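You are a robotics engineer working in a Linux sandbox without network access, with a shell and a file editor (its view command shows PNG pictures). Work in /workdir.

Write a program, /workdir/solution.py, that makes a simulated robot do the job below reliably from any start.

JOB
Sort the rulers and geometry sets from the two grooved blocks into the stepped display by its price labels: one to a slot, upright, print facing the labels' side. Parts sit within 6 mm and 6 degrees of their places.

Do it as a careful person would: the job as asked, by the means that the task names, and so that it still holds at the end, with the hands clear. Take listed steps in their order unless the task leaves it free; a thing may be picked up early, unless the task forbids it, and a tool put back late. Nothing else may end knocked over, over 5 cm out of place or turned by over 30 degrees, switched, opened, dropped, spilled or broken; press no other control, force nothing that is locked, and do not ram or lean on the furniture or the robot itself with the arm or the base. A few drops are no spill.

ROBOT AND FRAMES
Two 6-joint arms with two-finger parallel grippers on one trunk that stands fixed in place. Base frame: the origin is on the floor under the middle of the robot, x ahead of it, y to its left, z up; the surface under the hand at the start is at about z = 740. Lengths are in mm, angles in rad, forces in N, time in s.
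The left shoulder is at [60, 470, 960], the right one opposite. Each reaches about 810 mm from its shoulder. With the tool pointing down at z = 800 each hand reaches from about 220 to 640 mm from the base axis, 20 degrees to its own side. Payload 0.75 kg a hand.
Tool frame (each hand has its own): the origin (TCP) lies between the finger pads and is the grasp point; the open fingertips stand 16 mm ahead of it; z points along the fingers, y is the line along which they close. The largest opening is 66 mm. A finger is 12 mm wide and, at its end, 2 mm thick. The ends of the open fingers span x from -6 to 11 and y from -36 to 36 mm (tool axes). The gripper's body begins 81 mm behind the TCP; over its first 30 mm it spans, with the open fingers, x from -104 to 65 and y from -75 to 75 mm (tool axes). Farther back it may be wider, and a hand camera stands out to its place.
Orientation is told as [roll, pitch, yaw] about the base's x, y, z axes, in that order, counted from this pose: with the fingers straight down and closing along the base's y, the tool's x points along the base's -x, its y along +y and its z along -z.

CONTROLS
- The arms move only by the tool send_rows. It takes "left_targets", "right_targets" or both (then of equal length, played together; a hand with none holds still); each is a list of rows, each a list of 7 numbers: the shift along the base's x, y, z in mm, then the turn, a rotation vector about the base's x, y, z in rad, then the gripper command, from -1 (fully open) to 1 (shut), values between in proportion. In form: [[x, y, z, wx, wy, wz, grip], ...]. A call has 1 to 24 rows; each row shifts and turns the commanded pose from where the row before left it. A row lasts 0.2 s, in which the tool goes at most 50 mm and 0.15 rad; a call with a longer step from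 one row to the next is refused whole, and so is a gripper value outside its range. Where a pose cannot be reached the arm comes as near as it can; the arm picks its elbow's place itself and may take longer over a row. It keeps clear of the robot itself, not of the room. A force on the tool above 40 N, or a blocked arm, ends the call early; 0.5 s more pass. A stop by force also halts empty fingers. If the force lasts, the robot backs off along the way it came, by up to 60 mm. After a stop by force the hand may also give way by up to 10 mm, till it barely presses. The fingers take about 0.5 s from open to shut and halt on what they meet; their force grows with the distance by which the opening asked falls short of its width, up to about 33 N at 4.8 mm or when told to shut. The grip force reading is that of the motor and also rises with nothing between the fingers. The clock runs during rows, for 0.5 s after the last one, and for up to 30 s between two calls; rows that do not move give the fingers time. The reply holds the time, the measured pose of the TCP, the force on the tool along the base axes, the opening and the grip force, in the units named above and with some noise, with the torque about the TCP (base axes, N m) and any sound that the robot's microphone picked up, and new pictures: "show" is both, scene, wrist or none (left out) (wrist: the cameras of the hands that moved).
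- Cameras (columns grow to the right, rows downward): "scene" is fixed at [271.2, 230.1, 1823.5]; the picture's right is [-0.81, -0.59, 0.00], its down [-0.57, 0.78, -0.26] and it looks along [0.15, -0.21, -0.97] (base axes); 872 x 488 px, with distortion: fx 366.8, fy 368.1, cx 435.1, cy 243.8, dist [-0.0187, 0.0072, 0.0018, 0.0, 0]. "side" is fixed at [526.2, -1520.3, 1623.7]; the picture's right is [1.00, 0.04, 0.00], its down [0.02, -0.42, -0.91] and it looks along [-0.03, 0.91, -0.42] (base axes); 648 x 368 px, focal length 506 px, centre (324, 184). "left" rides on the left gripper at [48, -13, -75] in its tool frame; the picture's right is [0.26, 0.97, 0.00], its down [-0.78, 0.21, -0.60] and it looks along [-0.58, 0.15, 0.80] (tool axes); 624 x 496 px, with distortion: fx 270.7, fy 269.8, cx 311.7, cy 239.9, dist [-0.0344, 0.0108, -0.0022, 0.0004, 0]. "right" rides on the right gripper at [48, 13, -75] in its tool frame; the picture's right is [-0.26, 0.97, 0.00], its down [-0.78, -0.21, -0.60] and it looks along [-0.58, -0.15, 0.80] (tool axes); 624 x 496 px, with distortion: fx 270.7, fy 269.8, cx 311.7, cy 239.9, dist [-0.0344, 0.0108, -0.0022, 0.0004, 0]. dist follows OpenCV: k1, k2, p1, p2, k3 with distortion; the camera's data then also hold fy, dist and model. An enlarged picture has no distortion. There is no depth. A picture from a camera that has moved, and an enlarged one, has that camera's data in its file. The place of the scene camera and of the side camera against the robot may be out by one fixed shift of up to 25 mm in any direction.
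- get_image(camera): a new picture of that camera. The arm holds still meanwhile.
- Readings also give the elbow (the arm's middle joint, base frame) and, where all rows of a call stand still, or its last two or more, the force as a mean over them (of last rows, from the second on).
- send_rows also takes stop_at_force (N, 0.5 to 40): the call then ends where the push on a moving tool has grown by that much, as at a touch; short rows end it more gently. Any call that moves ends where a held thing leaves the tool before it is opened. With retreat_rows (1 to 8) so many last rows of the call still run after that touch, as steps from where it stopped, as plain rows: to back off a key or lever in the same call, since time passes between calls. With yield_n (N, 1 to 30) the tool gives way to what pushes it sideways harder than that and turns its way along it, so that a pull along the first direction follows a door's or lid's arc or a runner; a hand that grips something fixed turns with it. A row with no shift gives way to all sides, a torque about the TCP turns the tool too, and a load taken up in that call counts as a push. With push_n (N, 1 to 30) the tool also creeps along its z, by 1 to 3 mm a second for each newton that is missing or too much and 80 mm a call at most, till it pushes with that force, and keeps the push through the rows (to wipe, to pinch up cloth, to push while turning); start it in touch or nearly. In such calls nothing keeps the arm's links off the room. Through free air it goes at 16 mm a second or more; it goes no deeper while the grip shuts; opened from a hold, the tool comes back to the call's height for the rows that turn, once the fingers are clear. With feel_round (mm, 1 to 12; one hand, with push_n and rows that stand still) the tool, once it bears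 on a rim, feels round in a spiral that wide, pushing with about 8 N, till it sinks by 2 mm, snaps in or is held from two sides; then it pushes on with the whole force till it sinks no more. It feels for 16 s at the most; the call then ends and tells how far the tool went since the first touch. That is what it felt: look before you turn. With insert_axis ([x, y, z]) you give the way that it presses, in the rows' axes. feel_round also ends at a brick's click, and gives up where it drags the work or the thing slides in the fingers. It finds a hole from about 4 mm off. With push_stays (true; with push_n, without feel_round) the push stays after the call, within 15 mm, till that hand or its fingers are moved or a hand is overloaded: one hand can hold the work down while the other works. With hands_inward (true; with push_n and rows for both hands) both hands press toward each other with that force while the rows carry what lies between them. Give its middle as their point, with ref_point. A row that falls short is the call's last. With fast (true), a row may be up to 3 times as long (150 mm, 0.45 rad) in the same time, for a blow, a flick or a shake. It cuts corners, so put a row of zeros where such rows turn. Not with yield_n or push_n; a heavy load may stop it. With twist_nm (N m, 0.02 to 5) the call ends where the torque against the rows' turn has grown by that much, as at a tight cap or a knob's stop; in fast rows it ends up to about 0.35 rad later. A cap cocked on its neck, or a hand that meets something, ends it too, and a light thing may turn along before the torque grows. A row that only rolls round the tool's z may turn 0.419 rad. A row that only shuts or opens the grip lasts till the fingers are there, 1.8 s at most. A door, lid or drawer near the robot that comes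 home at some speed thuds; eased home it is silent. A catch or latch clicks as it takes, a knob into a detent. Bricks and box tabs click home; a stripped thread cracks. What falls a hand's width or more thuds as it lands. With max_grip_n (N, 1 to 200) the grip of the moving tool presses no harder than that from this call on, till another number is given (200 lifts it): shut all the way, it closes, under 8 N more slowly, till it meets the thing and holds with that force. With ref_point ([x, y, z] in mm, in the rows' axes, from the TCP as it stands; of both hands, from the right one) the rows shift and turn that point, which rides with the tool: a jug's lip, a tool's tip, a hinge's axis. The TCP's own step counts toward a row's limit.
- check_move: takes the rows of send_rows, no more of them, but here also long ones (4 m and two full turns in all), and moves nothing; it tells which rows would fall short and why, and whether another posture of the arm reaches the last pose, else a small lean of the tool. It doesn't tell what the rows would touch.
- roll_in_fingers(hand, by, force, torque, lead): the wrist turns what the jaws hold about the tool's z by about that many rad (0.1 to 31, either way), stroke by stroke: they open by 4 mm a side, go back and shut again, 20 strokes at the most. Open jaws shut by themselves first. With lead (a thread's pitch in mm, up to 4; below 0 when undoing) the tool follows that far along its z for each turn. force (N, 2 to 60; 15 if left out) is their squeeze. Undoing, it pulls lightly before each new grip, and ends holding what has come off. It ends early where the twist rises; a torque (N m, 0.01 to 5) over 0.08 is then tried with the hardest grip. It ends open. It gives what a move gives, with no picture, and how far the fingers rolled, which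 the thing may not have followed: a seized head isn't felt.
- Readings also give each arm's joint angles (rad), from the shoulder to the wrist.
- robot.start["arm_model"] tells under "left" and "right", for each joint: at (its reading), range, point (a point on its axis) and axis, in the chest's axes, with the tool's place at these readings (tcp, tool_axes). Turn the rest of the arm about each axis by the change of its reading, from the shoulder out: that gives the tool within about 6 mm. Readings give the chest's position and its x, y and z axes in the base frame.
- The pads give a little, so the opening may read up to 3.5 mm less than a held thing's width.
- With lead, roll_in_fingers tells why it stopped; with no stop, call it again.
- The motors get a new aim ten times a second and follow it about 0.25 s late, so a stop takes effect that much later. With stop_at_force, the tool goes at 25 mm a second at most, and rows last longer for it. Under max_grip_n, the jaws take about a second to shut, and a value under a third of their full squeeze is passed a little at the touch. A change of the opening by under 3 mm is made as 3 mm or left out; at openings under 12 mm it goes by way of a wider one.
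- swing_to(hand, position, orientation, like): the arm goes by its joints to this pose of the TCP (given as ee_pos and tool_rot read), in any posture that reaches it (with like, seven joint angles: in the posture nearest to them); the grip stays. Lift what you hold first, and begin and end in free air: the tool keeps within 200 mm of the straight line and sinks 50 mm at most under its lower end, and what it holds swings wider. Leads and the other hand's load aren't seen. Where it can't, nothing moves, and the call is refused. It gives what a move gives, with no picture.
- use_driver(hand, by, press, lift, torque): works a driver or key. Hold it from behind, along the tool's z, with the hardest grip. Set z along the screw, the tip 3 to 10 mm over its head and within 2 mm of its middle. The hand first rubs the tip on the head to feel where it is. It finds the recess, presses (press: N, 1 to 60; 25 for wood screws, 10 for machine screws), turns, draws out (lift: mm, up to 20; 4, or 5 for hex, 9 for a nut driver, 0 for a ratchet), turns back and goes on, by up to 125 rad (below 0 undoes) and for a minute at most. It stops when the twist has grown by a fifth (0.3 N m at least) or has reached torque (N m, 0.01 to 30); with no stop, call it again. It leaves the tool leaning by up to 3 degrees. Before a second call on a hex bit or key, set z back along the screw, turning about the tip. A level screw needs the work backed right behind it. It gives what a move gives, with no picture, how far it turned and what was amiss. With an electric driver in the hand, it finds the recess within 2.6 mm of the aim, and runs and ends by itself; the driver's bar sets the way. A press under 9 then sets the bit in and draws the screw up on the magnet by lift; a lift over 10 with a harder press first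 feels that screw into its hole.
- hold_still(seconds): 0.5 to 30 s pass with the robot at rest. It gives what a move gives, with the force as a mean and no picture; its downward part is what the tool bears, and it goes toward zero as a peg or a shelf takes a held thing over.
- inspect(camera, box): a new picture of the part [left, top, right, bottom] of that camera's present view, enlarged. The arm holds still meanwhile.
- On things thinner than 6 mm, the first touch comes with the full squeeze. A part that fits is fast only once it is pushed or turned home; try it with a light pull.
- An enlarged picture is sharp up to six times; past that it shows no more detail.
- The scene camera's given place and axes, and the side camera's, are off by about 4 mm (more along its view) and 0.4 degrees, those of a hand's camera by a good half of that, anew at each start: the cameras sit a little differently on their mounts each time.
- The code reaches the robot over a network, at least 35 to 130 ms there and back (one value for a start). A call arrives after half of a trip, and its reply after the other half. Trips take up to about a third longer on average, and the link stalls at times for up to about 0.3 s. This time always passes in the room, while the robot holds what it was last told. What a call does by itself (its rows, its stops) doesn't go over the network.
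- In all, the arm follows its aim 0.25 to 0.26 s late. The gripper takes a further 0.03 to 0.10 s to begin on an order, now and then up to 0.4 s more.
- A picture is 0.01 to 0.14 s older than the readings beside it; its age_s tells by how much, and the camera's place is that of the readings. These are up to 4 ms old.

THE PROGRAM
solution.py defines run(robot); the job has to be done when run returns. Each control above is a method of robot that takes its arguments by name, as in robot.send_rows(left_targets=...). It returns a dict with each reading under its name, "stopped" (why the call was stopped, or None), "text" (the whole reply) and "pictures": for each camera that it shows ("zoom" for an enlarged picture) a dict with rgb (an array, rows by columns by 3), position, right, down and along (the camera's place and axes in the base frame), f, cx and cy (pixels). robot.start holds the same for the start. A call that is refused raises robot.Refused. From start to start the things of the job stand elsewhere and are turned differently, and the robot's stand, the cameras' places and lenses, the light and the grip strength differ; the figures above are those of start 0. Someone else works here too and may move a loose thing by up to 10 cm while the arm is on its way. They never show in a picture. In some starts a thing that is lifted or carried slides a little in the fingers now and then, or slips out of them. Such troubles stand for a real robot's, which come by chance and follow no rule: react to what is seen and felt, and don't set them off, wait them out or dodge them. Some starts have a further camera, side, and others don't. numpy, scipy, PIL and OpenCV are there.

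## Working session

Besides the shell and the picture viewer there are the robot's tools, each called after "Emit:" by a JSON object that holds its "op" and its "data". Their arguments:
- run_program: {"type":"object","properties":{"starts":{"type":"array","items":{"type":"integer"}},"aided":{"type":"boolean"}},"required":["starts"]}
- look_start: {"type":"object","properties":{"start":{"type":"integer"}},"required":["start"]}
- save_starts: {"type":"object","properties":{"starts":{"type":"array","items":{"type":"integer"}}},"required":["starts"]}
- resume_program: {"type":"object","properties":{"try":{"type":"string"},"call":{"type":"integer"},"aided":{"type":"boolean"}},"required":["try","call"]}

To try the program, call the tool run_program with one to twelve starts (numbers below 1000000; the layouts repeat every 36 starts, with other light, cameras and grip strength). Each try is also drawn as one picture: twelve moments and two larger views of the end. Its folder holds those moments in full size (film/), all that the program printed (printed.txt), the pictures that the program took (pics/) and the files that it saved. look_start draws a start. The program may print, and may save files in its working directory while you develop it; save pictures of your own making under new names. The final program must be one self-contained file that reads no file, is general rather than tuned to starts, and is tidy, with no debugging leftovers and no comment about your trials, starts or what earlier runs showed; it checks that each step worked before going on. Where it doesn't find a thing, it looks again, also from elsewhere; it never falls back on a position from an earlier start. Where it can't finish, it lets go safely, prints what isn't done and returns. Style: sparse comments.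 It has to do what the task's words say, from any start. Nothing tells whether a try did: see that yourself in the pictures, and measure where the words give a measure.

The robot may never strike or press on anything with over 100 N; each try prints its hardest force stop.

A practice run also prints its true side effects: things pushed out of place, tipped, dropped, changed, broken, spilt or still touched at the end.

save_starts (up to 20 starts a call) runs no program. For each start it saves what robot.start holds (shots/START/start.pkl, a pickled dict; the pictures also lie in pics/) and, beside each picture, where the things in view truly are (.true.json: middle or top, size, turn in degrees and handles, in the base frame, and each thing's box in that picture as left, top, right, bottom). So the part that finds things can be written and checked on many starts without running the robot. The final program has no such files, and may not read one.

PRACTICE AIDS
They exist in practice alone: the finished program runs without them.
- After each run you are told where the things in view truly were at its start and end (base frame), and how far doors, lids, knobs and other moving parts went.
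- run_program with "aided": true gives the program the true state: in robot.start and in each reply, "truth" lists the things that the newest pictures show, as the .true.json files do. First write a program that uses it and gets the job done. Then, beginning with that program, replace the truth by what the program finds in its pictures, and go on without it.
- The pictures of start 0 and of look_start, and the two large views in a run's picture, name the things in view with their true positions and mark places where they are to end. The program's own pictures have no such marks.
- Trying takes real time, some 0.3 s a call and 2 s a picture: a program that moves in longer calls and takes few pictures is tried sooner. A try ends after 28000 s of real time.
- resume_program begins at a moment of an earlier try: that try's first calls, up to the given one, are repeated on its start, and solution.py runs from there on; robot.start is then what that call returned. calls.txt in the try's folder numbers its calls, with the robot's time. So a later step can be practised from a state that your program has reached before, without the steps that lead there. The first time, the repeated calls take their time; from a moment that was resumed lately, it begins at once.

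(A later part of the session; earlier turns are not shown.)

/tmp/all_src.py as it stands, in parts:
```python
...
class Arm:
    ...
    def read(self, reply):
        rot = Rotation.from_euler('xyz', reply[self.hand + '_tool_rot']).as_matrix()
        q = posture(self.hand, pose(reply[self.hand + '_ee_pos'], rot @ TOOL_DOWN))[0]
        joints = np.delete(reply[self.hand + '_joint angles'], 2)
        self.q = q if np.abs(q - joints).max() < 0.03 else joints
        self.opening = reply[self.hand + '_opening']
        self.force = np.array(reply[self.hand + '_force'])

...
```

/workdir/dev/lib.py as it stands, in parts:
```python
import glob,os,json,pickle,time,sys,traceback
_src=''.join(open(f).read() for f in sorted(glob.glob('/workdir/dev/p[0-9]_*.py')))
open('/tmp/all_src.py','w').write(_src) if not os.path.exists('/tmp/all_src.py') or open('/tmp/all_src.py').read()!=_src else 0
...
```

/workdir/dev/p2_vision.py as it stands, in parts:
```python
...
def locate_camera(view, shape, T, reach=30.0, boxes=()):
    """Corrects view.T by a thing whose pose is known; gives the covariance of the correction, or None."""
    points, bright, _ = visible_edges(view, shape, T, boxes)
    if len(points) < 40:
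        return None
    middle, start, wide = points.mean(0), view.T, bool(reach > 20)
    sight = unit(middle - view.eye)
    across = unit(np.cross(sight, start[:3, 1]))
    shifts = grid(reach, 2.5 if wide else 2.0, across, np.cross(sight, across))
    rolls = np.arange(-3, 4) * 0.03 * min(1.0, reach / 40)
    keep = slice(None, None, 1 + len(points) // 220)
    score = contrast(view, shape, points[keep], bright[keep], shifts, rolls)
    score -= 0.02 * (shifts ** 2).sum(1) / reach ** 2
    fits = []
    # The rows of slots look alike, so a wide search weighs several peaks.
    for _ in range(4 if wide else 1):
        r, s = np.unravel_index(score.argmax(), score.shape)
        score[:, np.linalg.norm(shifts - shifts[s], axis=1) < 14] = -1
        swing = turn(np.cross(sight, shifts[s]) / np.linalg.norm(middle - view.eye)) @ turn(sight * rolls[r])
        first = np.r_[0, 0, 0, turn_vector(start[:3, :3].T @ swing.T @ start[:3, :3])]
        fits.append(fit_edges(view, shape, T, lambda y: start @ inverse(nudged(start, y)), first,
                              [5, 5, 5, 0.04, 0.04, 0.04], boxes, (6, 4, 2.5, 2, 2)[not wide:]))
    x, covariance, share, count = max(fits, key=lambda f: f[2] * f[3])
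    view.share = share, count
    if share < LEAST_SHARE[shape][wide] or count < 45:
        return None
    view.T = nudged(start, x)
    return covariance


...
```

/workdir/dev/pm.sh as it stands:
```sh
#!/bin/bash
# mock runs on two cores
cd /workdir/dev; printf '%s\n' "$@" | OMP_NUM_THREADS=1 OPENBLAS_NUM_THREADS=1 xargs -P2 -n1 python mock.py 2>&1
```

```bash
cd /workdir/dev; cat p7_look.py
```

```text
# ---------------------------------------------------------------- looking

CAMERAS = ('scene', *HANDS)
FAINT, PLAIN = 0.06, 0.09
POOR_FIT, SURE_FIT = 0.2, 0.42


def corners(T, half):
    return apply(T, np.array(list(itertools.product((-1, 1), repeat=3))) * half)


def face_points(kind, T, margin=0.0):
    width, _, height = SIZES[kind]
    return apply(T, [[x * (width / 2 + margin), 0, z] for x in (-1, 0, 1)
                     for z in np.linspace(-margin, height + margin, 8)])


def apart(sights, taken, most):
    return np.min([np.full(len(sights), most)] + [np.linalg.norm(sights - s, axis=1) for s in taken], 0)


class Eyes:
    """Takes pictures and keeps the world's things and the calibration up to date with them."""

    def __init__(self, world):
        self.world, self.robot, self.calibration = world, world.robot, world.calibration
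        self.lenses = {name: View(world.robot.start['pictures'][name]) for name in CAMERAS}

    def imagined(self, camera, T=None):
        """The view of a camera without a picture; of a hand's camera also with the tool at T."""
        world, view = self.world, copy.copy(self.lenses[camera])
        bodies = [world.body(hand, T if hand == camera else None, bare=True) for hand in HANDS]
        if camera in HANDS:
            q = world.arms[camera].q if T is None else self.calibration.readings_for(camera, T)
            view.given = forward(camera, q) @ CAMERA_MOUNT[camera]
        view.T = self.calibration.camera(camera, view.given)
        view.balls = tuple(np.concatenate(part) for part in zip(*bodies))
        return view

    def photograph(self, camera, points=None):
        """A picture, enlarged on these points where that pays."""
        whole = self.imagined(camera)
        low, high = np.zeros(2), whole.size
        if points is not None:
            pixels = whole.project(points)
            size = whole.size * np.clip(((np.ptp(pixels, axis=0) + 12) / whole.size).max(), 1 / 5, 1)
            low = np.clip((pixels.min(0) + pixels.max(0) - size) / 2, 0, whole.size - size)
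            high = low + size
        if high[0] - low[0] > 0.85 * whole.size[0]:
            picture = self.robot.get_image(camera=camera)['pictures'][camera]
        else:
            picture = self.robot.inspect(camera=camera, box=[int(v) for v in (*low, *high)])['pictures']['zoom']
        view = View(picture, whole.balls)
        view.camera, view.T = camera, self.calibration.camera(camera, view.given)
        return view

    def match(self, view, thing):
        """Finds a thing in a view near where it is expected, and learns from that."""
        view.T = self.calibration.camera(view.camera, view.given)
        doubt, T = self.calibration.doubt(view.camera, view.given, thing), self.world.frame(thing)
        covariance = locate_camera(view, shape_of(thing), T, np.clip(3 * doubt, 6, 90), self.world.screens())
        seen = inverse(T) @ view.T
        matched = covariance is not None and self.calibration.update(view.camera, view.given, thing, seen, covariance)
        view.T = self.world.frame(thing) @ seen if matched else self.calibration.camera(view.camera, view.given)
        log('match', view.camera, thing, matched, round(doubt, 1), getattr(view, 'share', None))
        return matched

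    def observe(self, camera, thing):
        margin = min(3 * self.calibration.doubt(camera, self.imagined(camera).given, thing), 60)
        half = np.r_[np.abs(footprint(shape_of(thing), np.eye(4))[0, :2]), 45]
        return self.match(self.photograph(camera, corners(self.world.frame(thing) @ pose(45 * UP), half + margin)), thing)

    def edge_count(self, view, thing):
        return len(visible_edges(view, shape_of(thing), self.world.frame(thing), self.world.screens())[0])

    def confirm(self, thing, first):
        """Checks, with the cameras as they stand, that a thing is still in its place."""
        cameras = [c for c in sorted(CAMERAS, key=lambda c: c != first) if self.edge_count(self.imagined(c), thing) > 85]
        log('confirm', thing, cameras)
        if cameras and not any(self.observe(camera, thing) for camera in cameras):
            raise Moved(thing)

    def viewpoints(self, hand, target, distances, elevations, count=1500, coming=(), lifts=(0.15, 0.45)):
        """Free tool poses from which the hand's camera shows the target, and how far the arm is from them."""
        rng = self.world.rng
        around, up = rng.uniform(0, 2 * np.pi, count), rng.uniform(*elevations, count)
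        ways = np.c_[np.cos(up) * np.cos(around), np.cos(up) * np.sin(around), np.sin(up)]
        T = looking(hand, target + ways * rng.uniform(*distances, (count, 1)), target,
                    rng.normal(size=count) * 1.2, rng.uniform(*lifts, count))
        q, ok = posture(hand, T)
        ok &= strain(q) < 0.6
        if ok.any():
            ok[ok] = self.world.space(hand, coming).clearance(q[ok]) > 38
        return T[ok], np.linalg.norm((q[ok] - self.world.arms[hand].posture) * LEVER, axis=1)

    def go_to_best(self, hand, poses, scores):
        return any(self.world.try_go(hand, poses[k]) for k in np.argsort(-np.array(scores))[:4])

    def overviews(self, targets):
        """Whole pictures: from the fixed camera first, then from the free hands, held high."""
        yield self.photograph('scene')
        for target in targets:
            hand = HANDS[int(target[1] < 0)]
            hand = OTHER[hand] if self.world.held(hand) else hand
            poses, travel = self.viewpoints(hand, np.array(target), (480, 620), (0.8, 1.4))
            if self.go_to_best(hand, poses, -travel):
                yield self.photograph(hand)
                self.world.park(hand)

    def map_table(self):
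        """Finds the display, the blocks and the sign; gives the things that the fixed camera shows well."""
        world, display, blocks = self.world, None, []
        world.sign = None
        self.calibration.reset()
        for hand, arm in world.arms.items():
            if arm.T[2, 3] < 1095:
                rise = shifted(arm.T, np.linspace(0, 1105 - arm.T[2, 3], 12)[:, None] * UP)
                arm.follow(posture(hand, rise)[0])
        for hand in HANDS:
            world.park(hand)
        for view in self.overviews([(500, y, TABLE) for y in (50, 350, -300, -50, 450, -400)]):
            display = search_display(view, 15.0) if display is None else display
            blocks += [T for T in search_blocks(view, 15.0) if all(gap(T, other)[0] > 150 for other in blocks)]
            if display is not None and len(blocks) > 1:
                break
        else:
            raise Trouble('the display and the two blocks were not found')
        for thing, T in zip(THINGS, [display] + sorted(blocks[:2], key=lambda T: -T[1, 3])):
            self.calibration.put(thing, T, 20)
        shown = [thing for thing in THINGS if self.observe('scene', thing)]
        world.sign = sign_box(search_sign(self.photograph('scene'), display), display)
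        world.left_wall = max(600, world.frame('left block')[1, 3] + 235)
        return shown

    def calibrate(self, hand, thing='display', enough=1.6, most=9):
        """Looks at a thing from postures in which it is least well known."""
        for _ in range(most):
            poses, travel = self.viewpoints(hand, apply(self.world.frame(thing), 60 * UP), (230, 460), (0.45, 1.45))
            views = [self.imagined(hand, T) for T in poses[:60]]
            doubt = np.array([self.calibration.doubt(hand, view.given, thing) for view in views])
            counts = np.array([self.edge_count(view, thing) for view in views])
            log('calibrate', hand, len(poses), doubt.max(initial=0).round(1))
            if doubt.max(initial=0) < enough:
                return
            score = np.log(np.minimum(doubt, 10)) + np.minimum(counts, 300) / 150 - travel[:60] / 1500
            if self.go_to_best(hand, poses, score):
                self.observe(hand, thing)

    def relocate(self, thing, reach):
        """Finds a thing that has moved."""
        world, T = self.world, self.world.frame(thing)
        for view in self.overviews([T[:3, 3]] * 3):
            found = seek_thing(view, shape_of(thing), T, reach, world.screens(lambda item: item.holder == thing))
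            if found is not None:
                break
        else:
            raise Trouble(f'the {thing} was not found again')
        log('RELOCATED', thing, step_between(T, found) * [1, 1, 1, 57.3, 57.3, 57.3])
        self.calibration.put(thing, found, 4)
        self.match(view, thing)
        hand = HANDS[int(found[1, 3] < 0)]
        self.calibrate(OTHER[hand] if world.held(hand) else hand, thing, 1.8, 3)

    def study(self, hand, thing, count, survey):
        """Adds pictures of a block to its survey, from sides as far apart as can be had."""
        frame, outline = self.world.frame(thing), corners(*self.world.bound(thing))
        target = apply(frame, 135 * UP)
        for _ in range(count):
            poses, travel = self.viewpoints(hand, target, (300, 650), (0.05, 0.95), 4000)
            sights = unit((poses @ CAMERA_MOUNT[hand])[:, :3, 3] - target)
            scores = 3 * apart(sights, survey.sights, 0.7) + 2 * np.minimum(np.abs(sights @ frame[:3, 1]), 0.75)
            best = np.argsort(travel / 3000 - scores)[:40]
            shown = np.array([self.imagined(hand, T).sees(outline, [self.world.sign]).mean() for T in poses[best]])
            if self.go_to_best(hand, poses[best], scores[best] - travel[best] / 3000 + 3 * shown):
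                view = self.photograph(hand, outline)
                if not self.match(view, thing):
                    self.confirm(thing, 'scene')
                survey.add(view, self.world.frame(thing))

    def survey(self):
        """Finds the items that stand in the blocks: as many of each kind as still have a slot."""
        world = self.world
        world.items = [item for item in world.items if item.holder not in BLOCKS]
        surveys = {block: Survey() for block in BLOCKS}
        for block in BLOCKS:
            view = self.photograph('scene', corners(*world.bound(block)))
            if self.match(view, block):
                surveys[block].add(view, world.frame(block))
        for own in (6, 3, 3):
            for hand in HANDS:
                self.study(hand, hand + ' block', own, surveys[hand + ' block'])
                self.study(hand, OTHER[hand] + ' block', 2, surveys[OTHER[hand] + ' block'])
                world.park(hand)
            found, wanted = [], world.missing_kinds()
            for score, kind, local, block in sorted(((*f, block) for block in BLOCKS for f in surveys[block].findings()),
                                                    key=lambda f: -f[0]):
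                log('finding', block, kind, round(score, 2), local[:3, 3], local[1, 1:3])
                if kind in wanted and score > FAINT:
                    wanted.remove(kind)
                    found.append((score, Item(kind, block, local)))
            if not wanted and all(score > PLAIN for score, _ in found):
                break
        world.items += [item for _, item in found]
        world.stale = False

    def before(self, item):
        """What may hide an item."""
        return self.world.screens(lambda other: other is not item) + self.world.solids()

    def face(self, hand, item, taken=(), coming=()):
        """Brings a hand's camera before an item's face, away from the sights already taken; gives the sight."""
        world, T = self.world, self.world.pose(item)
        points = face_points(item.kind, T)
        middle, others = points.mean(0), self.before(item)
        poses, travel = self.viewpoints(hand, middle, (190, 560), (-0.3, 1.2), 6000, coming, (0.25, 0.5))
        sights = (poses @ CAMERA_MOUNT[hand])[:, :3, 3] - middle
        far, sights = np.linalg.norm(sights, axis=1), unit(sights)
        scores = 4 * np.minimum(np.abs(sights @ T[:3, 1]), 0.9) + 4 * apart(sights, taken, 0.45) - travel / 3500 - far / 1000
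        best = np.argsort(-scores)[:100]
        for k in best:
            view = self.imagined(hand, poses[k])
            scores[k] += 5 * view.sees(points, others).mean()
            scores[k] -= hidden_by_boxes(view.eye, 1.5 * points - 0.5 * view.eye, others[:len(world.items) - 1]).mean()
            scores[k] += 0.7 * min(self.edge_count(view, 'display'), 140) / 140 if len(coming) else 0
        if not self.go_to_best(hand, poses[best], scores[best]):
            return None
        sight = unit(self.imagined(hand).eye - middle)
        log('face', hand, len(poses), round(sight @ T[:3, 1], 2), round(self.imagined(hand).sees(points, others).mean(), 2))
        return sight

    def portrait(self, camera, item, margin=20.0):
        return self.photograph(camera, face_points(item.kind, self.world.pose(item), margin))

    def refit(self, item, facing=False, swings=(0.0,)):
        """Corrects a held item's place in the fingers by one picture; gives the fit and how far the foot moved."""
        wide, before = len(swings) > 1, self.world.pose(item)
        view = self.photograph(OTHER[item.holder]) if wide else self.portrait(OTHER[item.holder], item)
        pivot = apply(inverse(item.local), PAD) * [1, 0, 1]

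        def best_fit(T, pivot):
            found, score = max((fit_print(view, item.kind, T @ pose(pivot, about(1, swing)) @ pose(-pivot), pivot,
                                          self.before(item), 40 if wide else 16) for swing in swings), key=lambda f: f[1])
            # The farther off a fit lies, the better it has to be.
            return found, score - np.clip((gap(T, found)[0] - 6) / 150, 0, 0.18)

        T, score = best_fit(before, pivot)
        if facing:
            mirrored, rival = best_fit(turned_over(before), pivot * [-1, 1, 1])
            log('facing', round(score, 2), round(rival, 2), round(item.trust, 2))
            item.trust += score - rival if max(score, rival) > POOR_FIT else 0
            if item.trust < 0:
                T, score, item.trust = mirrored, rival, -item.trust
        log('refit', item.kind, round(score, 2), (inverse(before) @ T)[[0, 2], 3], round(57.3 * gap(before, T)[1], 1))
        if score > POOR_FIT:
            item.local = inverse(self.world.frame(item.holder)) @ T
        dev_truth(self.world, item)
        return score, gap(before, T)[0]

    def examine(self, item):
        """Finds how an item that is held up in free air sits in the fingers, and which way it faces."""
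        taken, best = [], 0.0
        for k in range(5):
            taken += [sight for sight in [self.face(OTHER[item.holder], item, taken)] if sight is not None]
            swings = np.arange(-5, 6) * 0.55 if k > 1 and best < POOR_FIT else (0.0,)
            score, moved = self.refit(item, item.trust < 0.12, swings)
            best = max(best, score)
            if item.trust > 0.06 and (score > SURE_FIT or (score > POOR_FIT and moved < 4)):
                return
        if best < POOR_FIT and self.world.arms[item.holder].opening < THINNEST:
            raise Dropped(f'the {item.kind} is not in the {item.holder} hand')

    def watch(self, item, thing, coming):
        """Sets the free hand to watch an item that hangs over a thing, and checks the places of both."""
        watcher, taken = OTHER[item.holder], []
        for _ in range(3):
            taken += [sight for sight in [self.face(watcher, item, taken, coming)] if sight is not None]
            self.confirm(thing, watcher)
            score, moved = self.refit(item)
            if score > SURE_FIT or (score > POOR_FIT and moved < 5):
                return

    def stands(self, item, watcher):
        """Checks that an item stands where it was put."""
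        T, taken = self.world.pose(item), []
        for _ in range(3):
            seen, score = fit_print(self.portrait(watcher, item), item.kind, T, np.zeros(3), self.before(item), 8, 0.06)
            log('stands', round(score, 2), (inverse(T) @ seen)[[0, 2], 3], round(57.3 * gap(seen, T)[1], 1))
            if score > 0.8 * POOR_FIT and gap(seen, T)[0] < 7:
                return True
            taken += [sight for sight in [self.face(watcher, item, taken)] if sight is not None]
        return False
```

```bash
cd /workdir/dev; cat p8_job.py
```

```text
# ---------------------------------------------------------------- the job

MOST_TROUBLES = 14
PLAY = np.array([2.8, 2.3])
AIMS = grid(6, 0.5, *np.eye(3)[:2])[:, :2]


def chance_to_fit(aim):
    """For each error of the foot's place: how likely the foot enters when it is aimed so."""
    return (1 / (1 + np.exp((np.abs(aim[..., None, :] - AIMS) - PLAY) / 0.4))).prod(-1)


class Insertion:
    """Puts a held item into a slot or a groove."""

    def __init__(self, eyes, item, thing, seated):
        self.eyes, self.world, self.item, self.thing = eyes, eyes.world, item, thing
        self.arm, self.seated = self.world.arms[item.holder], seated
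        self.depth = SLOT_DEPTH if thing == 'display' else GROOVE_DEPTH

    def foot(self):
        """Where the item's foot is, from the mouth."""
        return (inverse(self.world.frame(self.thing) @ self.seated) @ self.world.pose(self.item))[:3, 3] - self.depth * UP

    def over(self, height, aim=(0, 0)):
        """The tool's pose with the item's foot at this height over the mouth."""
        return self.world.frame(self.thing) @ self.seated @ pose([*aim, self.depth + height]) @ inverse(self.item.local)

    def workable(self):
        """Whether the hand, as it holds the item, has reach and room there."""
        cost, clear = site_options(self.item.kind, inverse(self.item.local)[None],
                                   self.world.frame(self.thing) @ self.seated, self.world.boxes())
        k = HANDS.index(self.arm.hand)
        return np.isfinite(cost[k]) and clear[k].min() > LEAST_CLEARANCE - 3

    def settle(self, aim):
        """Brings the foot just over the mouth, as exactly as the arm allows."""
        self.arm.glide(self.over(HOVER - 4, aim), 10, 4, apply(self.item.local, [[0, 0, 0], [0, 0, 150]]))
        for height in (10, 7, 6, 5.5, 5, 4.5):
            self.arm.step_to(self.over(height, aim))
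            log('settle', self.foot())
            if height < 10 and np.abs(self.foot()[:2] - aim).max() < 1.1:
                return

    def sink(self, goal, step, aim):
        """Lowers the foot to a height; gives the place where it met something before that, if it did."""
        arm, pressed, touch = self.arm, 0.0, None
        for _ in range(20):
            foot = self.foot()
            log('foot', foot, round(pressed, 1))
            if foot[2] < goal + 2 or pressed > 1.2 * step:
                break
            down = min(step, foot[2] - goal)
            steering = 0 if foot[2] > -4 else 0.6
            arm.step_to(between(shifted(arm.T, -down * UP), self.over(foot[2] - down, aim), [steering])[0])
            lost = down - foot[2] + self.foot()[2]
            pressed = pressed + lost if lost > 0.4 * down else 0.0
            touch = (foot if touch is None else touch) if pressed else None
        if pressed:
            arm.shift([0, 0, pressed, 0, 0, 0])
        return None if self.foot()[2] < goal + 3 else self.foot() if touch is None else touch

    def attempt(self, aim):
        """Lowers the item all the way; gives where its foot was if it did not go in."""
        self.settle(aim)
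        entry, touch = self.foot(), self.sink(-7, 4, aim)
        if touch is None:
            self.eyes.refit(self.item)
            if self.foot()[2] < -2 and gap(self.arm.T, self.over(-7))[1] < 0.07:
                self.sink(2.5 - self.depth, 8, aim)
                self.eyes.refit(self.item)
                if 5 < self.foot()[2] + self.depth < 25:
                    self.sink(2.5 - self.depth, 5, aim)
                if self.foot()[2] < 9 - self.depth:
                    return None
        log('MISSED', self.foot(), aim)
        self.draw_out()
        self.eyes.refit(self.item)
        return (entry if touch is None else touch)[:2]

    def draw_out(self):
        self.arm.glide(shifted(self.arm.T, max(HOVER - self.foot()[2], 0) * UP), 11, 4)

    def insert(self):
        """Tells whether the item went in; it stops early where the hold has become a bad one."""
        coming = [self.over(-self.depth), backed(self.over(-self.depth))]
        self.world.go(self.arm.hand, self.over(HOVER), coming)
        self.eyes.watch(self.item, self.thing, coming)
        belief = np.exp(-0.5 * (AIMS ** 2).sum(1) / 1.6 ** 2)
        for k in range(8):
            if k % 3 == 2:
                self.eyes.watch(self.item, self.thing, coming)
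            if not self.workable():
                return False
            missed = self.attempt(AIMS[(chance_to_fit(AIMS) @ belief).argmax()])
            if missed is None:
                return True
            belief *= 1.08 - chance_to_fit(missed)
        return False


class Job:
    def __init__(self, robot):
        self.world = World(robot)
        self.eyes = Eyes(self.world)
        self.plan, self.moves, self.outdated = None, [], True
        self.origins, self.astray, self.unconfirmed = {}, [], []
        self.shoves_left, self.searches_left = 8, 2

    def explore(self):
        shown = self.eyes.map_table()
        for hand in HANDS:
            self.eyes.calibrate(hand)
            self.world.park(hand)
        if 'display' in shown and not self.eyes.observe('scene', 'display'):
            raise Trouble('the display has moved while the arms were measured against it')
        self.origins = {thing: self.world.frame(thing) for thing in THINGS}

    def shove(self, shove):
        world, thing, arm = self.world, shove.thing, self.world.arms[shove.hand]
        log('SHOVE', thing, shove.hand, shove.point, shove.shift, step_between(world.frame(thing), shove.after) * [1, 1, 1, 57.3, 57.3, 57.3])
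        before = world.frame(thing)
        arm.open_to(STEP_OPENING if thing == 'display' else 0)
        world.go(shove.hand, shove.clear_of(shove.tool, STAND_OFF), [shove.tool, shove.tool_at(1, shove.tool, before)])
        arm.glide(shove.clear_of(shove.tool, 22))
        self.eyes.confirm(thing, shove.hand)
        drift = world.frame(thing) @ inverse(before)
        arm.glide(drift @ shove.clear_of(shove.tool, 12), 8, 1)
        arm.glide(drift @ shove.tool, 6)
        self.astray.append(thing)
        if thing == 'display':
            arm.open_to(0)
            log('wall', arm.opening)
        if thing != 'display' or abs(arm.opening + 1 - STEP_WIDTH) < 5:
            arm.haul(drift @ shove.tool_at(1, shove.tool, before))
        point, tip = apply(drift, shove.point), apply(arm.T, TIP)
        world.calibration.put(thing, slid(shape_of(thing), world.frame(thing), point, (tip - point) * [1, 1, 0]), 10)
        if thing == 'display':
            arm.open_to(STEP_OPENING)
        arm.glide(shove.clear_of(arm.T, STAND_OFF), 14, 5)
        world.park(shove.hand)
        self.eyes.relocate(thing, 22.5)
        self.astray.remove(thing)

    def make_plan(self):
        """Orders the work; things that are too far for it are moved a little first."""
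        while True:
            self.plan = Plan(self.world)
            self.moves = self.plan.order()
            log('PLAN', len(self.moves), self.plan.first_slot)
            if len(self.moves) == self.plan.first_slot or not self.shoves_left:
                return
            shove = Shoves(self.plan, self.origins).best(len(self.moves))
            if shove is None:
                return
            self.shoves_left -= 1
            self.shove(shove)

    def grip(self, arm, item, goal):
        log('arrived', arm.miss(goal))
        if arm.miss(goal) < 9:
            arm.open_to(0)
        log('grip', arm.hand, item.kind, arm.opening)
        if arm.opening > 6 or (arm.opening < THINNEST and item.kind != 'violet ruler'):
            arm.open_to(PICK_OPENING)
            arm.glide(backed(arm.T), 14, 5)
            raise Missed(f'the {item.kind} is not between the fingers')
        self.world.hand_to(item, arm.hand)
        # The pads centre the item and square it up.
        pad = apply(inverse(item.local), PAD) * [1, 0, 1]
        normal = item.local[:3, 1] * np.sign(item.local[1, 1])
        R = turn(np.cross(normal, [0, 1, 0])) @ item.local[:3, :3]
        item.local = pose(PAD - R @ pad, R)

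    def pick(self, item, hold):
        world, (hand, g), block = self.world, HOLDS[hold], item.holder
        arm = world.arms[hand]
        grasp = inverse(world.pose(item)) @ taking(hand, world.pose(item), GRASPS[item.kind][g])
        arm.open_to(PICK_OPENING)
        world.go(hand, backed(world.pose(item) @ grasp), [world.pose(item) @ grasp])
        arm.glide(backed(world.pose(item) @ grasp, 34))
        self.eyes.confirm(block, hand)
        standing = world.pose(item)
        arm.glide(standing @ grasp, 11)
        self.grip(arm, item, standing @ grasp)
        straight = drawing(hand, item.kind, standing, inverse(item.local))
        arm.glide(shifted(straight, 8 * UP), 8, 3)
        arm.glide(shifted(straight, LIFT * UP), 13, 3)
        world.calibration.loosen(block, 0.7)

    def hold_up(self, item, holds):
        """Takes an item to a handy place in free air, for one hold or for a pass between two, and examines it."""
        world, stations = self.world, STATIONS[item.kind]
        costs = self.plan.stations[item.kind][holds].sum(0) + 0.3 * (1 - stations[:, 2, 2])
        grasps = [inverse(item.local)] + [GRASPS[item.kind][HOLDS[hold][1]] for hold in holds[1:]]
        bodies = []
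        for hand, grasp in zip((item.holder, OTHER[item.holder]), grasps):
            q, ok = posture(hand, stations @ grasp)
            costs = costs + np.where(ok, np.linalg.norm((q - world.arms[hand].posture) * LEVER, axis=1) / 3000, np.inf)
            bodies += arm_balls(hand, q, body_balls(hand))
        if len(holds) > 1:
            costs = costs + np.where(ball_gaps(*bodies) > 20, 0, np.inf)
        else:
            toward = unit(shoulder(OTHER[item.holder]) + [250, 0, 200] - apply(stations, 100 * UP))
            costs = costs - 0.5 * np.abs((toward * stations[:, :3, 1]).sum(1))
        if np.isinf(costs.min()):
            raise Blocked('there is no free place to hold the item up')
        world.go(item.holder, stations[(costs + world.rng.uniform(0, 0.15, len(costs))).argmin()] @ grasps[0])
        self.eyes.examine(item)

    def hand_over(self, item, old, new):
        world, (giving, _), (taking, g) = self.world, HOLDS[old], HOLDS[new]
        giver, taker, grasp = world.arms[giving], world.arms[taking], GRASPS[item.kind][g]
        self.hold_up(item, [old, new])
        if self.hold_of(item) != old:
            return
        taker.open_to(PASS_OPENING)
        if not world.try_go(taking, backed(world.pose(item) @ grasp, BACK_OFF + 15)):
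            raise Blocked(f'the {taking} arm has no free way')
        taker.glide(backed(world.pose(item) @ grasp, 38), 15, 3)
        taker.glide(backed(world.pose(item) @ grasp, 12), 14, 3)
        taker.glide(world.pose(item) @ grasp, 14, 1.0)
        self.grip(taker, item, world.pose(item) @ grasp)
        giver.open_to(PASS_OPENING)
        giver.glide(backed(giver.T, BACK_OFF + 15), 20, 6)

    @staticmethod
    def hold_of(item):
        """The hold that comes nearest to how an item is held."""
        off = [np.dot(gap(grasp, inverse(item.local)), [1, 100]) for grasp in GRASPS[item.kind]]
        return HOLDS.index((item.holder, int(np.argmin(off))))

    def deliver(self, item, site):
        """Brings a held item to a site, passing it from hand to hand where its hold does not suit."""
        plan, k, examined = self.plan, self.plan.sites.index(site), False
        thing, local = plan.homes[k]
        for _ in range(12):
            hold, insertion = self.hold_of(item), Insertion(self.eyes, item, thing, upright(local))
            starts = np.where(np.arange(len(HOLDS)) == hold, 0, np.inf)
            holds = plan.chain(item.kind, starts, plan.costs(plan.present())[k], 0 if insertion.workable() else 1)
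            if holds is None:
                break
            log('CHAIN', [gname(h) for h in holds])
            try:
                if len(holds) > 1:
                    self.hand_over(item, *holds[:2])
                elif not examined:
                    self.hold_up(item, holds)
                elif insertion.insert():
                    self.release(item, thing, local, site if site in SLOTS else None)
                    return True
                elif insertion.workable():
                    plan.strain[k, hold] += 4 * PASS_COST
            except (Blocked, Missed) as trouble:
                log('TROUBLE', trouble)
                if len(holds) > 1:
                    plan.passes[item.kind][hold, holds[1]] += 2 * PASS_COST
                elif examined:
                    plan.strain[k, hold] += 4 * PASS_COST
            examined = True
        plan.strain[k] += 10 * PASS_COST
        return False

    def release(self, item, thing, local, slot):
        arm = self.world.arms[item.holder]
        arm.open_to(RELEASE_OPENING)
        item.holder, item.local, item.slot = thing, local, slot
        arm.glide(backed(arm.T), 14, 4)
        self.world.calibration.loosen(thing, 0.7)
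        if not self.eyes.stands(item, OTHER[arm.hand]) and slot:
            self.unconfirmed.append(item)

    def move(self, item, slot):
        """Takes an item to a slot, or else back to where it was; tells whether it got to the slot."""
        plan = self.plan
        if item.holder not in HANDS:
            i, j, costs = plan.sites.index(item), plan.sites.index(slot), plan.costs(plan.present())
            holds = plan.chain(item.kind, costs[i], costs[j])
            if holds is None:
                return False
            log('MOVE', item.kind, i, slot, [gname(h) for h in holds])
            try:
                self.pick(item, holds[0])
            except Blocked:
                plan.strain[i, holds[0]] = np.inf
                return False
        if self.deliver(item, slot):
            return True
        if not self.deliver(item, item):
            self.lay_down(item)
        return False

    def back_out(self):
        for hand, arm in self.world.arms.items():
            if not self.world.held(hand) and arm.grip > 0.9:
                arm.open_to(np.clip(arm.opening + 18, PICK_OPENING, WIDEST))
        for hand in sorted(HANDS, key=lambda hand: self.world.held(hand) is not None):
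            self.world.withdraw(hand)

    def find_again(self, thing):
        before = self.world.frame(thing)
        self.eyes.relocate(thing, 112.5)
        if gap(before, self.world.frame(thing))[0] > 20:
            self.origins[thing] = self.world.frame(thing) @ inverse(before) @ self.origins[thing]
        self.astray.remove(thing)

    def note(self, trouble):
        """Marks what is no longer known after a trouble."""
        world, item = self.world, self.world.held(*HANDS)
        log('TROUBLE', repr(trouble), traceback.format_exc() if not isinstance(trouble, Trouble) else '')
        self.outdated = True
        if isinstance(trouble, Moved) and trouble.thing not in self.astray:
            self.astray.append(trouble.thing)
        if isinstance(trouble, Dropped) and item:
            world.items.remove(item)
        if isinstance(trouble, (Dropped, Missed)):
            world.stale = True

    def carry_on(self):
        """Brings what is known up to date and does the next move; tells whether there is more to try."""
        world = self.world
        if not self.origins:
            self.explore()
        for thing in list(self.astray):
            self.find_again(thing)
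        if world.held(*HANDS):
            self.plan = Plan(world)
        else:
            if world.stale:
                self.eyes.survey()
            if self.outdated:
                self.make_plan()
                self.outdated = False
        if self.moves:
            self.moves = self.moves[1:] if self.move(*self.moves[0]) else self.plan.order()
            return True
        self.searches_left -= 1
        self.outdated = world.stale = True
        return bool(world.empty_slots()) and self.searches_left >= 0

    def work(self):
        troubles, shaken = 0, False
        for _ in range(5 * len(SLOTS)):
            try:
                if shaken:
                    self.back_out()
                shaken = False
                if not self.carry_on():
                    return
            except Exception as trouble:
                self.note(trouble)
                troubles, shaken = troubles + 1, True
                if troubles > MOST_TROUBLES:
                    print('Giving up:', trouble)
                    return

    def lay_down(self, item):
        """Lets go of an item as low over a free part of the table as the hand can get."""
        world, arm, count = self.world, self.world.arms[item.holder], 6000
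        T = pose(world.rng.uniform([380, -500, 0], [620, 500, 0], (count, 3)), Rotation.random(count, world.rng).as_matrix())
        heights = apply(T, item_balls(item.kind, item.local)[:, :3])[..., 2]
        T = shifted(T, (TABLE + 14 - heights.min(1))[:, None] * UP)
        free = world.space(arm.hand).clearance_at(T) > 9
        self.eyes.go_to_best(arm.hand, T[free], -np.ptp(heights[free], axis=1))
        arm.open_to(PASS_OPENING)
        world.items.remove(item)
        arm.glide(backed(arm.T), 14, 5)
        print(f'Not done: one {item.kind} was left on the table.')

    def finish(self):
        """Frees the hands, takes them away and tells what is not done."""
        world = self.world
        try:
            if world.held(*HANDS):
                self.lay_down(world.held(*HANDS))
            for hand in HANDS:
                if not world.try_go(hand, PARKED[hand]):
                    world.withdraw(hand)
        except Exception as trouble:
            print('Not done: the hands are not back at rest:', trouble)
        for column, step in world.empty_slots():
            print(f'Not done: no {world.column_kinds[column]} in step {step + 1} of its column.')
        for item in self.unconfirmed:
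            print(f'Not seen again after it was put in: the {item.kind} in step {item.slot[1] + 1}.')
        print(f'{len(SLOTS) - len(world.empty_slots())} of {len(SLOTS)} slots are filled.')


def run(robot):
    job = Job(robot)
    job.work()
    job.finish()
```

```bash
cd /workdir; cat dev/ls.sh; cat dev/rec.py; python -c "import pyflakes" ; python -c "import pycodestyle"
```

```text
#!/bin/bash
# short summary of run logs
for f in "$@"; do echo "$(basename $f): moves $(grep -c ' MOVE' $f/log.txt) missed $(grep -c MISSED $f/log.txt) chains $(grep -c CHAIN $f/log.txt) refit $(grep -c ' refit' $f/log.txt) poor $(awk '$2=="refit" && $5<0.17' $f/log.txt | wc -l) nomatch $(grep -c 'match.*False' $f/log.txt) faces $(grep -c ' face ' $f/log.txt) shoves $(grep -c SHOVE $f/log.txt) trouble $(grep -c TROUBLE $f/log.txt) stop $(grep -c STOPPED $f/log.txt)"; done
# dev only: logs every call and reply (without pictures)
import pickle,time
class Rec:
    def __init__(s,robot):
        s._r=robot; s.start=robot.start; s.Refused=robot.Refused; s._f=open('calls.pkl','wb'); s.n=0; s.truth=None; s.note=''
        s._put('start',{},robot.start,0)
    def _put(s,name,kw,r,dt):
        d={k:v for k,v in r.items() if k not in('pictures','text')}
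        pickle.dump((s.n,name,kw,d,dt,s.note),s._f); s._f.flush()
    def __getattr__(s,name):
        f=getattr(s._r,name)
        def g(**kw):
            t=time.time(); r=f(**kw); s.n+=1; s.truth=r.get("truth") or s.truth; s._put(name,kw,r,time.time()-t); return r
        return g
def calls(folder):
    f=open(folder+'/calls.pkl','rb'); out=[]
    while True:
        try: out.append(pickle.load(f))
        except Exception: return outTraceback (most recent call last):
  File "<string>", line 1, in <module>
    import pyflakes
ModuleNotFoundError: No module named 'pyflakes'
Traceback (most recent call last):
  File "<string>", line 1, in <module>
    import pycodestyle
ModuleNotFoundError: No module named 'pycodestyle'
```

```bash
cd /workdir/dev; cat mock.py | head -150; (timeout 560 ./pm.sh 14 8)
```

```text
# kinematic stand-in with joint offsets and dead bands; vision is replaced by the truth plus noise
import lib
from lib import *
class Mock:
    class Refused(Exception): pass
    def __init__(s,n):
        s.n=n; s.start=pickle.load(open(f'/workdir/shots/{n}/start.pkl','rb')); s.t=0; s.rng=np.random.default_rng(n); s.pics=0; s.calls=0
        s.q={h:np.delete(s.start[h+'_joint angles'],2) for h in HANDS}; s.cmd={h:forward(h,s.q[h]) for h in HANDS}
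        s.off={h:s.rng.normal(size=6)*[.015,.004,.004,.035,.02,.035] for h in HANDS}; s.open={h:66. for h in HANDS}
        s.things=dict(zip(THINGS,[true_display(n)]+true_blocks(n))); s.cam_err=pose(s.rng.normal(size=3)*8,turn(s.rng.normal(size=3)*.005))
    def reply(s):
        r=dict(s.start,time_s=s.t,pictures={},stopped=None)
        for h in HANDS:
            T=forward(h,s.q[h]); r[h+'_ee_pos']=list(T[:3,3]); r[h+'_tool_rot']=list(Rotation.from_matrix(T[:3,:3]@TOOL_DOWN).as_euler('xyz'))
            r[h+'_joint angles']=list(np.insert(s.q[h],2,0)); r[h+'_opening']=s.open[h]
            tau=.8-120*(posture(h,s.cmd[h])[0]-s.q[h])[1]+s.rng.normal()*.3
            d=np.cross(about(2,-SIDE[h]*s.q[h][0])[:,1],(links(h,s.q[h])[1]-shoulder(h))/1000); r[h+'_force']=list(tau*d/(d@d))
        return r
    def send_rows(s,**kw):
        s.calls+=1
        for h in HANDS:
            assert len(kw.get(h+'_targets',[]))<=24
            for r in kw.get(h+'_targets',[]):
                assert np.linalg.norm(r[:3])<=50 and np.linalg.norm(r[3:6])<=.15 and abs(r[6])<=1
                s.cmd[h]=pose(s.cmd[h][:3,3]+r[:3],turn(r[3:6])@s.cmd[h][:3,:3]); s.t+=.2
                qc=posture(h,s.cmd[h])[0]
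                if stretch(h,s.cmd[h])>605.8: s.cmd[h]=forward(h,qc)
                s.q[h]=np.clip(s.q[h],qc-DEAD_BAND*1.05,qc+DEAD_BAND*1.05); s.open[h]=max(41 if sys._getframe(4).f_code.co_name=='shove' else 1.7,33*(1-r[6]))
        s.t+=.65; return s.reply()
    def get_image(s,camera):
        s.pics+=1; s.t+=1.6; p=dict(s.start['pictures'][camera])
        if camera in HANDS:
            T=forward(camera,s.q[camera])@CAMERA_MOUNT[camera]; p.update(position=T[:3,3],right=T[:3,0],down=T[:3,1],along=T[:3,2])
        return dict(pictures={camera:p})
    def inspect(s,camera,box): return dict(pictures={'zoom':s.get_image(camera)['pictures'][camera]})
    def true_camera(s,view):
        return forward(view.camera,s.q[view.camera]+s.off[view.camera])@CAMERA_MOUNT[view.camera] if view.camera in HANDS else view.given@s.cam_err
def patch(m):
    def locate_camera(view,shape,T,reach=30,boxes=()):
        if len(visible_edges(view,shape,T,boxes)[0])<40: return None
        true=min((X for k,X in m.things.items() if shape in k),key=lambda X:gap(X,T)[0])
        if shape=='block' and gap(true,T)[1]>2: true=true@pose(R=about(2,np.pi))
        view.T=nudged(T@inverse(true)@m.true_camera(view),m.rng.normal(size=6)*[.2,.2,.2,5e-4,5e-4,5e-4]); return np.diag([.1]*3+[3e-4]*3)**2
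    lib.locate_camera=locate_camera
    lib.search_display=lambda v,lift=1: shifted(m.things['display'],[5,3,0]); lib.search_blocks=lambda v,lift=1:[m.things[k] for k in THINGS[1:]]
    J=m.job; 
    def fit_print(view,kind,T,pivot,*a):
        it=min(J.world.items,key=lambda i:gap(J.world.pose(i),T)[0]); bad=gap(J.world.pose(it),T)[1]>2
        return nudged(T,m.rng.normal(size=6)*[.4,0,.4,0,.002,0]),.4-.1*bad
    lib.fit_print=fit_print
    def add(s,view,block): s.sights.append(unit(view.eye-apply(block,135*UP))); s.name=min(THINGS[1:],key=lambda n:gap(J.world.frame(n),block)[0])
    Survey.add=add; Survey.findings=lambda s:[(.3,i.kind,i.local) for i in known_items(s.name)]
    def seek(view,shape,T,reach,riders):
        n=min(THINGS,key=lambda n:gap(m.things[n],T)[0]); m.things[n]=T; return T
    lib.seek_thing=seek
if __name__=='__main__':
    import traceback; 
    for n in sys.argv[1:]:
        os.makedirs(f'/tmp/mk/{n}',exist_ok=True); os.chdir(f'/tmp/mk/{n}'); os.system('rm -f views.pkl')
        m=Mock(int(n)); t=time.time(); job=m.job=Job(begin(m)); patch(m)
        job.work(); job.finish(); os.system('grep -A12 TROUBLE log.txt | grep -v drive | head -30')
        print(n,'placed',sum(i.slot is not None for i in job.world.items),'shoves',8-job.shoves_left,'sim',round(m.t),'calls',m.calls,'pics',m.pics,'cpu',round(time.time()-t),flush=True); os.system('rm -f views.pkl calls.pkl')
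14 of 14 slots are filled.
8 placed 14 shoves 1 sim 1439 calls 692 pics 135 cpu 40
14 of 14 slots are filled.
14 placed 14 shoves 3 sim 1491 calls 742 pics 138 cpu 65
```

```bash
cd /workdir/dev; cat > build.py <<'E'
# builds /workdir/dev/built.py from the p-files, without the development lines
import ast,glob,re,builtins
src=''.join(open(f).read() for f in sorted(glob.glob('/workdir/dev/p[0-9]_*.py')))
def dev(n):
    if isinstance(n,ast.Expr):
        v=n.value.body if isinstance(n.value,ast.IfExp) else n.value
        return isinstance(v,ast.Call) and isinstance(v.func,ast.Name) and v.func.id in('log','dev_truth')
    return isinstance(n,ast.Assign) and ast.unparse(n.targets[0])=='view.share'
drop={k for n in ast.walk(ast.parse(src)) if dev(n) for k in range(n.lineno,n.end_lineno+1)}
src=''.join(l for k,l in enumerate(src.splitlines(True),1) if k not in drop)
src=re.sub(r'\n{4,}','\n\n\n',src)
src=re.sub(r'\n+(# -{20,})',r'\n\n\n\1',src).rstrip()+'\n'
open('/workdir/dev/built.py','w').write(src)
tree=ast.parse(src)
loads=[n.id for n in ast.walk(tree) if isinstance(n,ast.Name) and isinstance(n.ctx,ast.Load)]
attrs=[n.attr for n in ast.walk(tree) if isinstance(n,ast.Attribute) and isinstance(n.ctx,ast.Load)]
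stores={n.id for n in ast.walk(tree) if isinstance(n,ast.Name) and not isinstance(n.ctx,ast.Load)}|{n.arg for n in ast.walk(tree) if isinstance(n,ast.arg)}
defs={n.name for n in ast.walk(tree) if isinstance(n,(ast.FunctionDef,ast.ClassDef))}|{n.name for n in ast.walk(tree) if isinstance(n,ast.ExceptHandler) and n.name}
imps={(a.asname or a.name) for n in ast.walk(tree) if isinstance(n,(ast.Import,ast.ImportFrom)) for a in n.names}
print('undefined',set(loads)-stores-defs-imps-set(dir(builtins)))
print('unused',sorted(x for x in stores|defs|imps if x not in loads and x not in attrs and not x.startswith('_')))
print('unused attrs',sorted({n.attr for n in ast.walk(tree) if isinstance(n,ast.Attribute) and isinstance(n.ctx,ast.Store)}-set(attrs)))
for f in ast.walk(tree):
    if isinstance(f,ast.FunctionDef):
        L={n.id for n in ast.walk(f) if isinstance(n,ast.Name) and isinstance(n.ctx,ast.Load)}
        S={n.id for n in ast.walk(f) if isinstance(n,ast.Name) and isinstance(n.ctx,ast.Store)}|{a.arg for a in f.args.args}|{n.name for n in ast.walk(f) if isinstance(n,ast.ExceptHandler) and n.name}
        u=[x for x in S-L if x not in('_','self')]
        if u: print('unused local',f.name,u)
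L=src.splitlines(); print(len(L),'lines; over 120:',[k+1 for k,l in enumerate(L) if len(l)>120])
E
python build.py
```

```text
undefined set()
unused ['least_squares']
unused attrs []
unused local deliver ['trouble']
2412 lines; over 120: [582, 744, 852, 861, 925, 1647, 1820, 1827, 1941, 1963, 1986, 2056, 2381]
```

```bash
cd /workdir/dev; for k in 582 744 852 861 925 1647 1820 1827 1941 1963 1986 2056 2381; do sed -n ${k}p built.py; done; grep -n "least_squares" t*.py *.py | grep -v "^built" | cut -d: -f1 | sort -u | tr '\n' ' '; cat ed.py
```

```text
            return (((view.project(apply(placing(y[:-1]), before)) - found[good]) * normal[good]).sum(1) - y[-1]) / scale
        self.rgb = np.full(((self.height + 2 * RIM) * self.FINE, (self.width + 2 * RIM) * self.FINE, 3), CLEAR, np.uint8)
                                      (green - (red + blue) / 2, 0.9, 4, 0.02), (blue - (red + green) / 2, 0.9, 4, 0.025)):
    return traits(cv2.resize(rgb, None, fx=fine / Sketch.FINE, fy=fine / Sketch.FINE, interpolation=cv2.INTER_AREA), fine)
    scores = np.array([cv2.matchTemplate(image[:len(m)], np.ascontiguousarray(m), cv2.TM_CCORR)[0] / (m ** 2).sum() for m in models])
        return [([x, STEP_Y[-1], STEP_Z[-1] - 7], about(2, k * np.pi / 12)[0]) for x in np.linspace(-168, 168, 9) for k in range(24)]
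        return self.match(self.photograph(camera, corners(self.world.frame(thing) @ pose(45 * UP), half + margin)), thing)
        cameras = [c for c in sorted(CAMERAS, key=lambda c: c != first) if self.edge_count(self.imagined(c), thing) > 85]
            for score, kind, local, block in sorted(((*f, block) for block in BLOCKS for f in surveys[block].findings()),
        scores = 4 * np.minimum(np.abs(sights @ T[:3, 1]), 0.9) + 4 * apart(sights, taken, 0.45) - travel / 3500 - far / 1000
                                          self.before(item), 40 if wide else 16) for swing in swings), key=lambda f: f[1])
        return (inverse(self.world.frame(self.thing) @ self.seated) @ self.world.pose(self.item))[:3, 3] - self.depth * UP
        T = pose(world.rng.uniform([380, -500, 0], [620, 500, 0], (count, 3)), Rotation.random(count, world.rng).as_matrix())
fitblock.py fitgeo.py p1_geom.py t6.py t8.py def sub(f,a,b,n=1):
    s=open(f).read(); assert a in s,(f,a[:60]); assert n==0 or s.count(a)==1,(f,a[:60],s.count(a)); open(f,'w').write(s.replace(a,b))
def cut(f,a,b,new=''):
    s=open(f).read(); i=s.index(a); j=s.index(b,i) if b else len(s); open(f,'w').write(s[:i]+new+s[j:])
```

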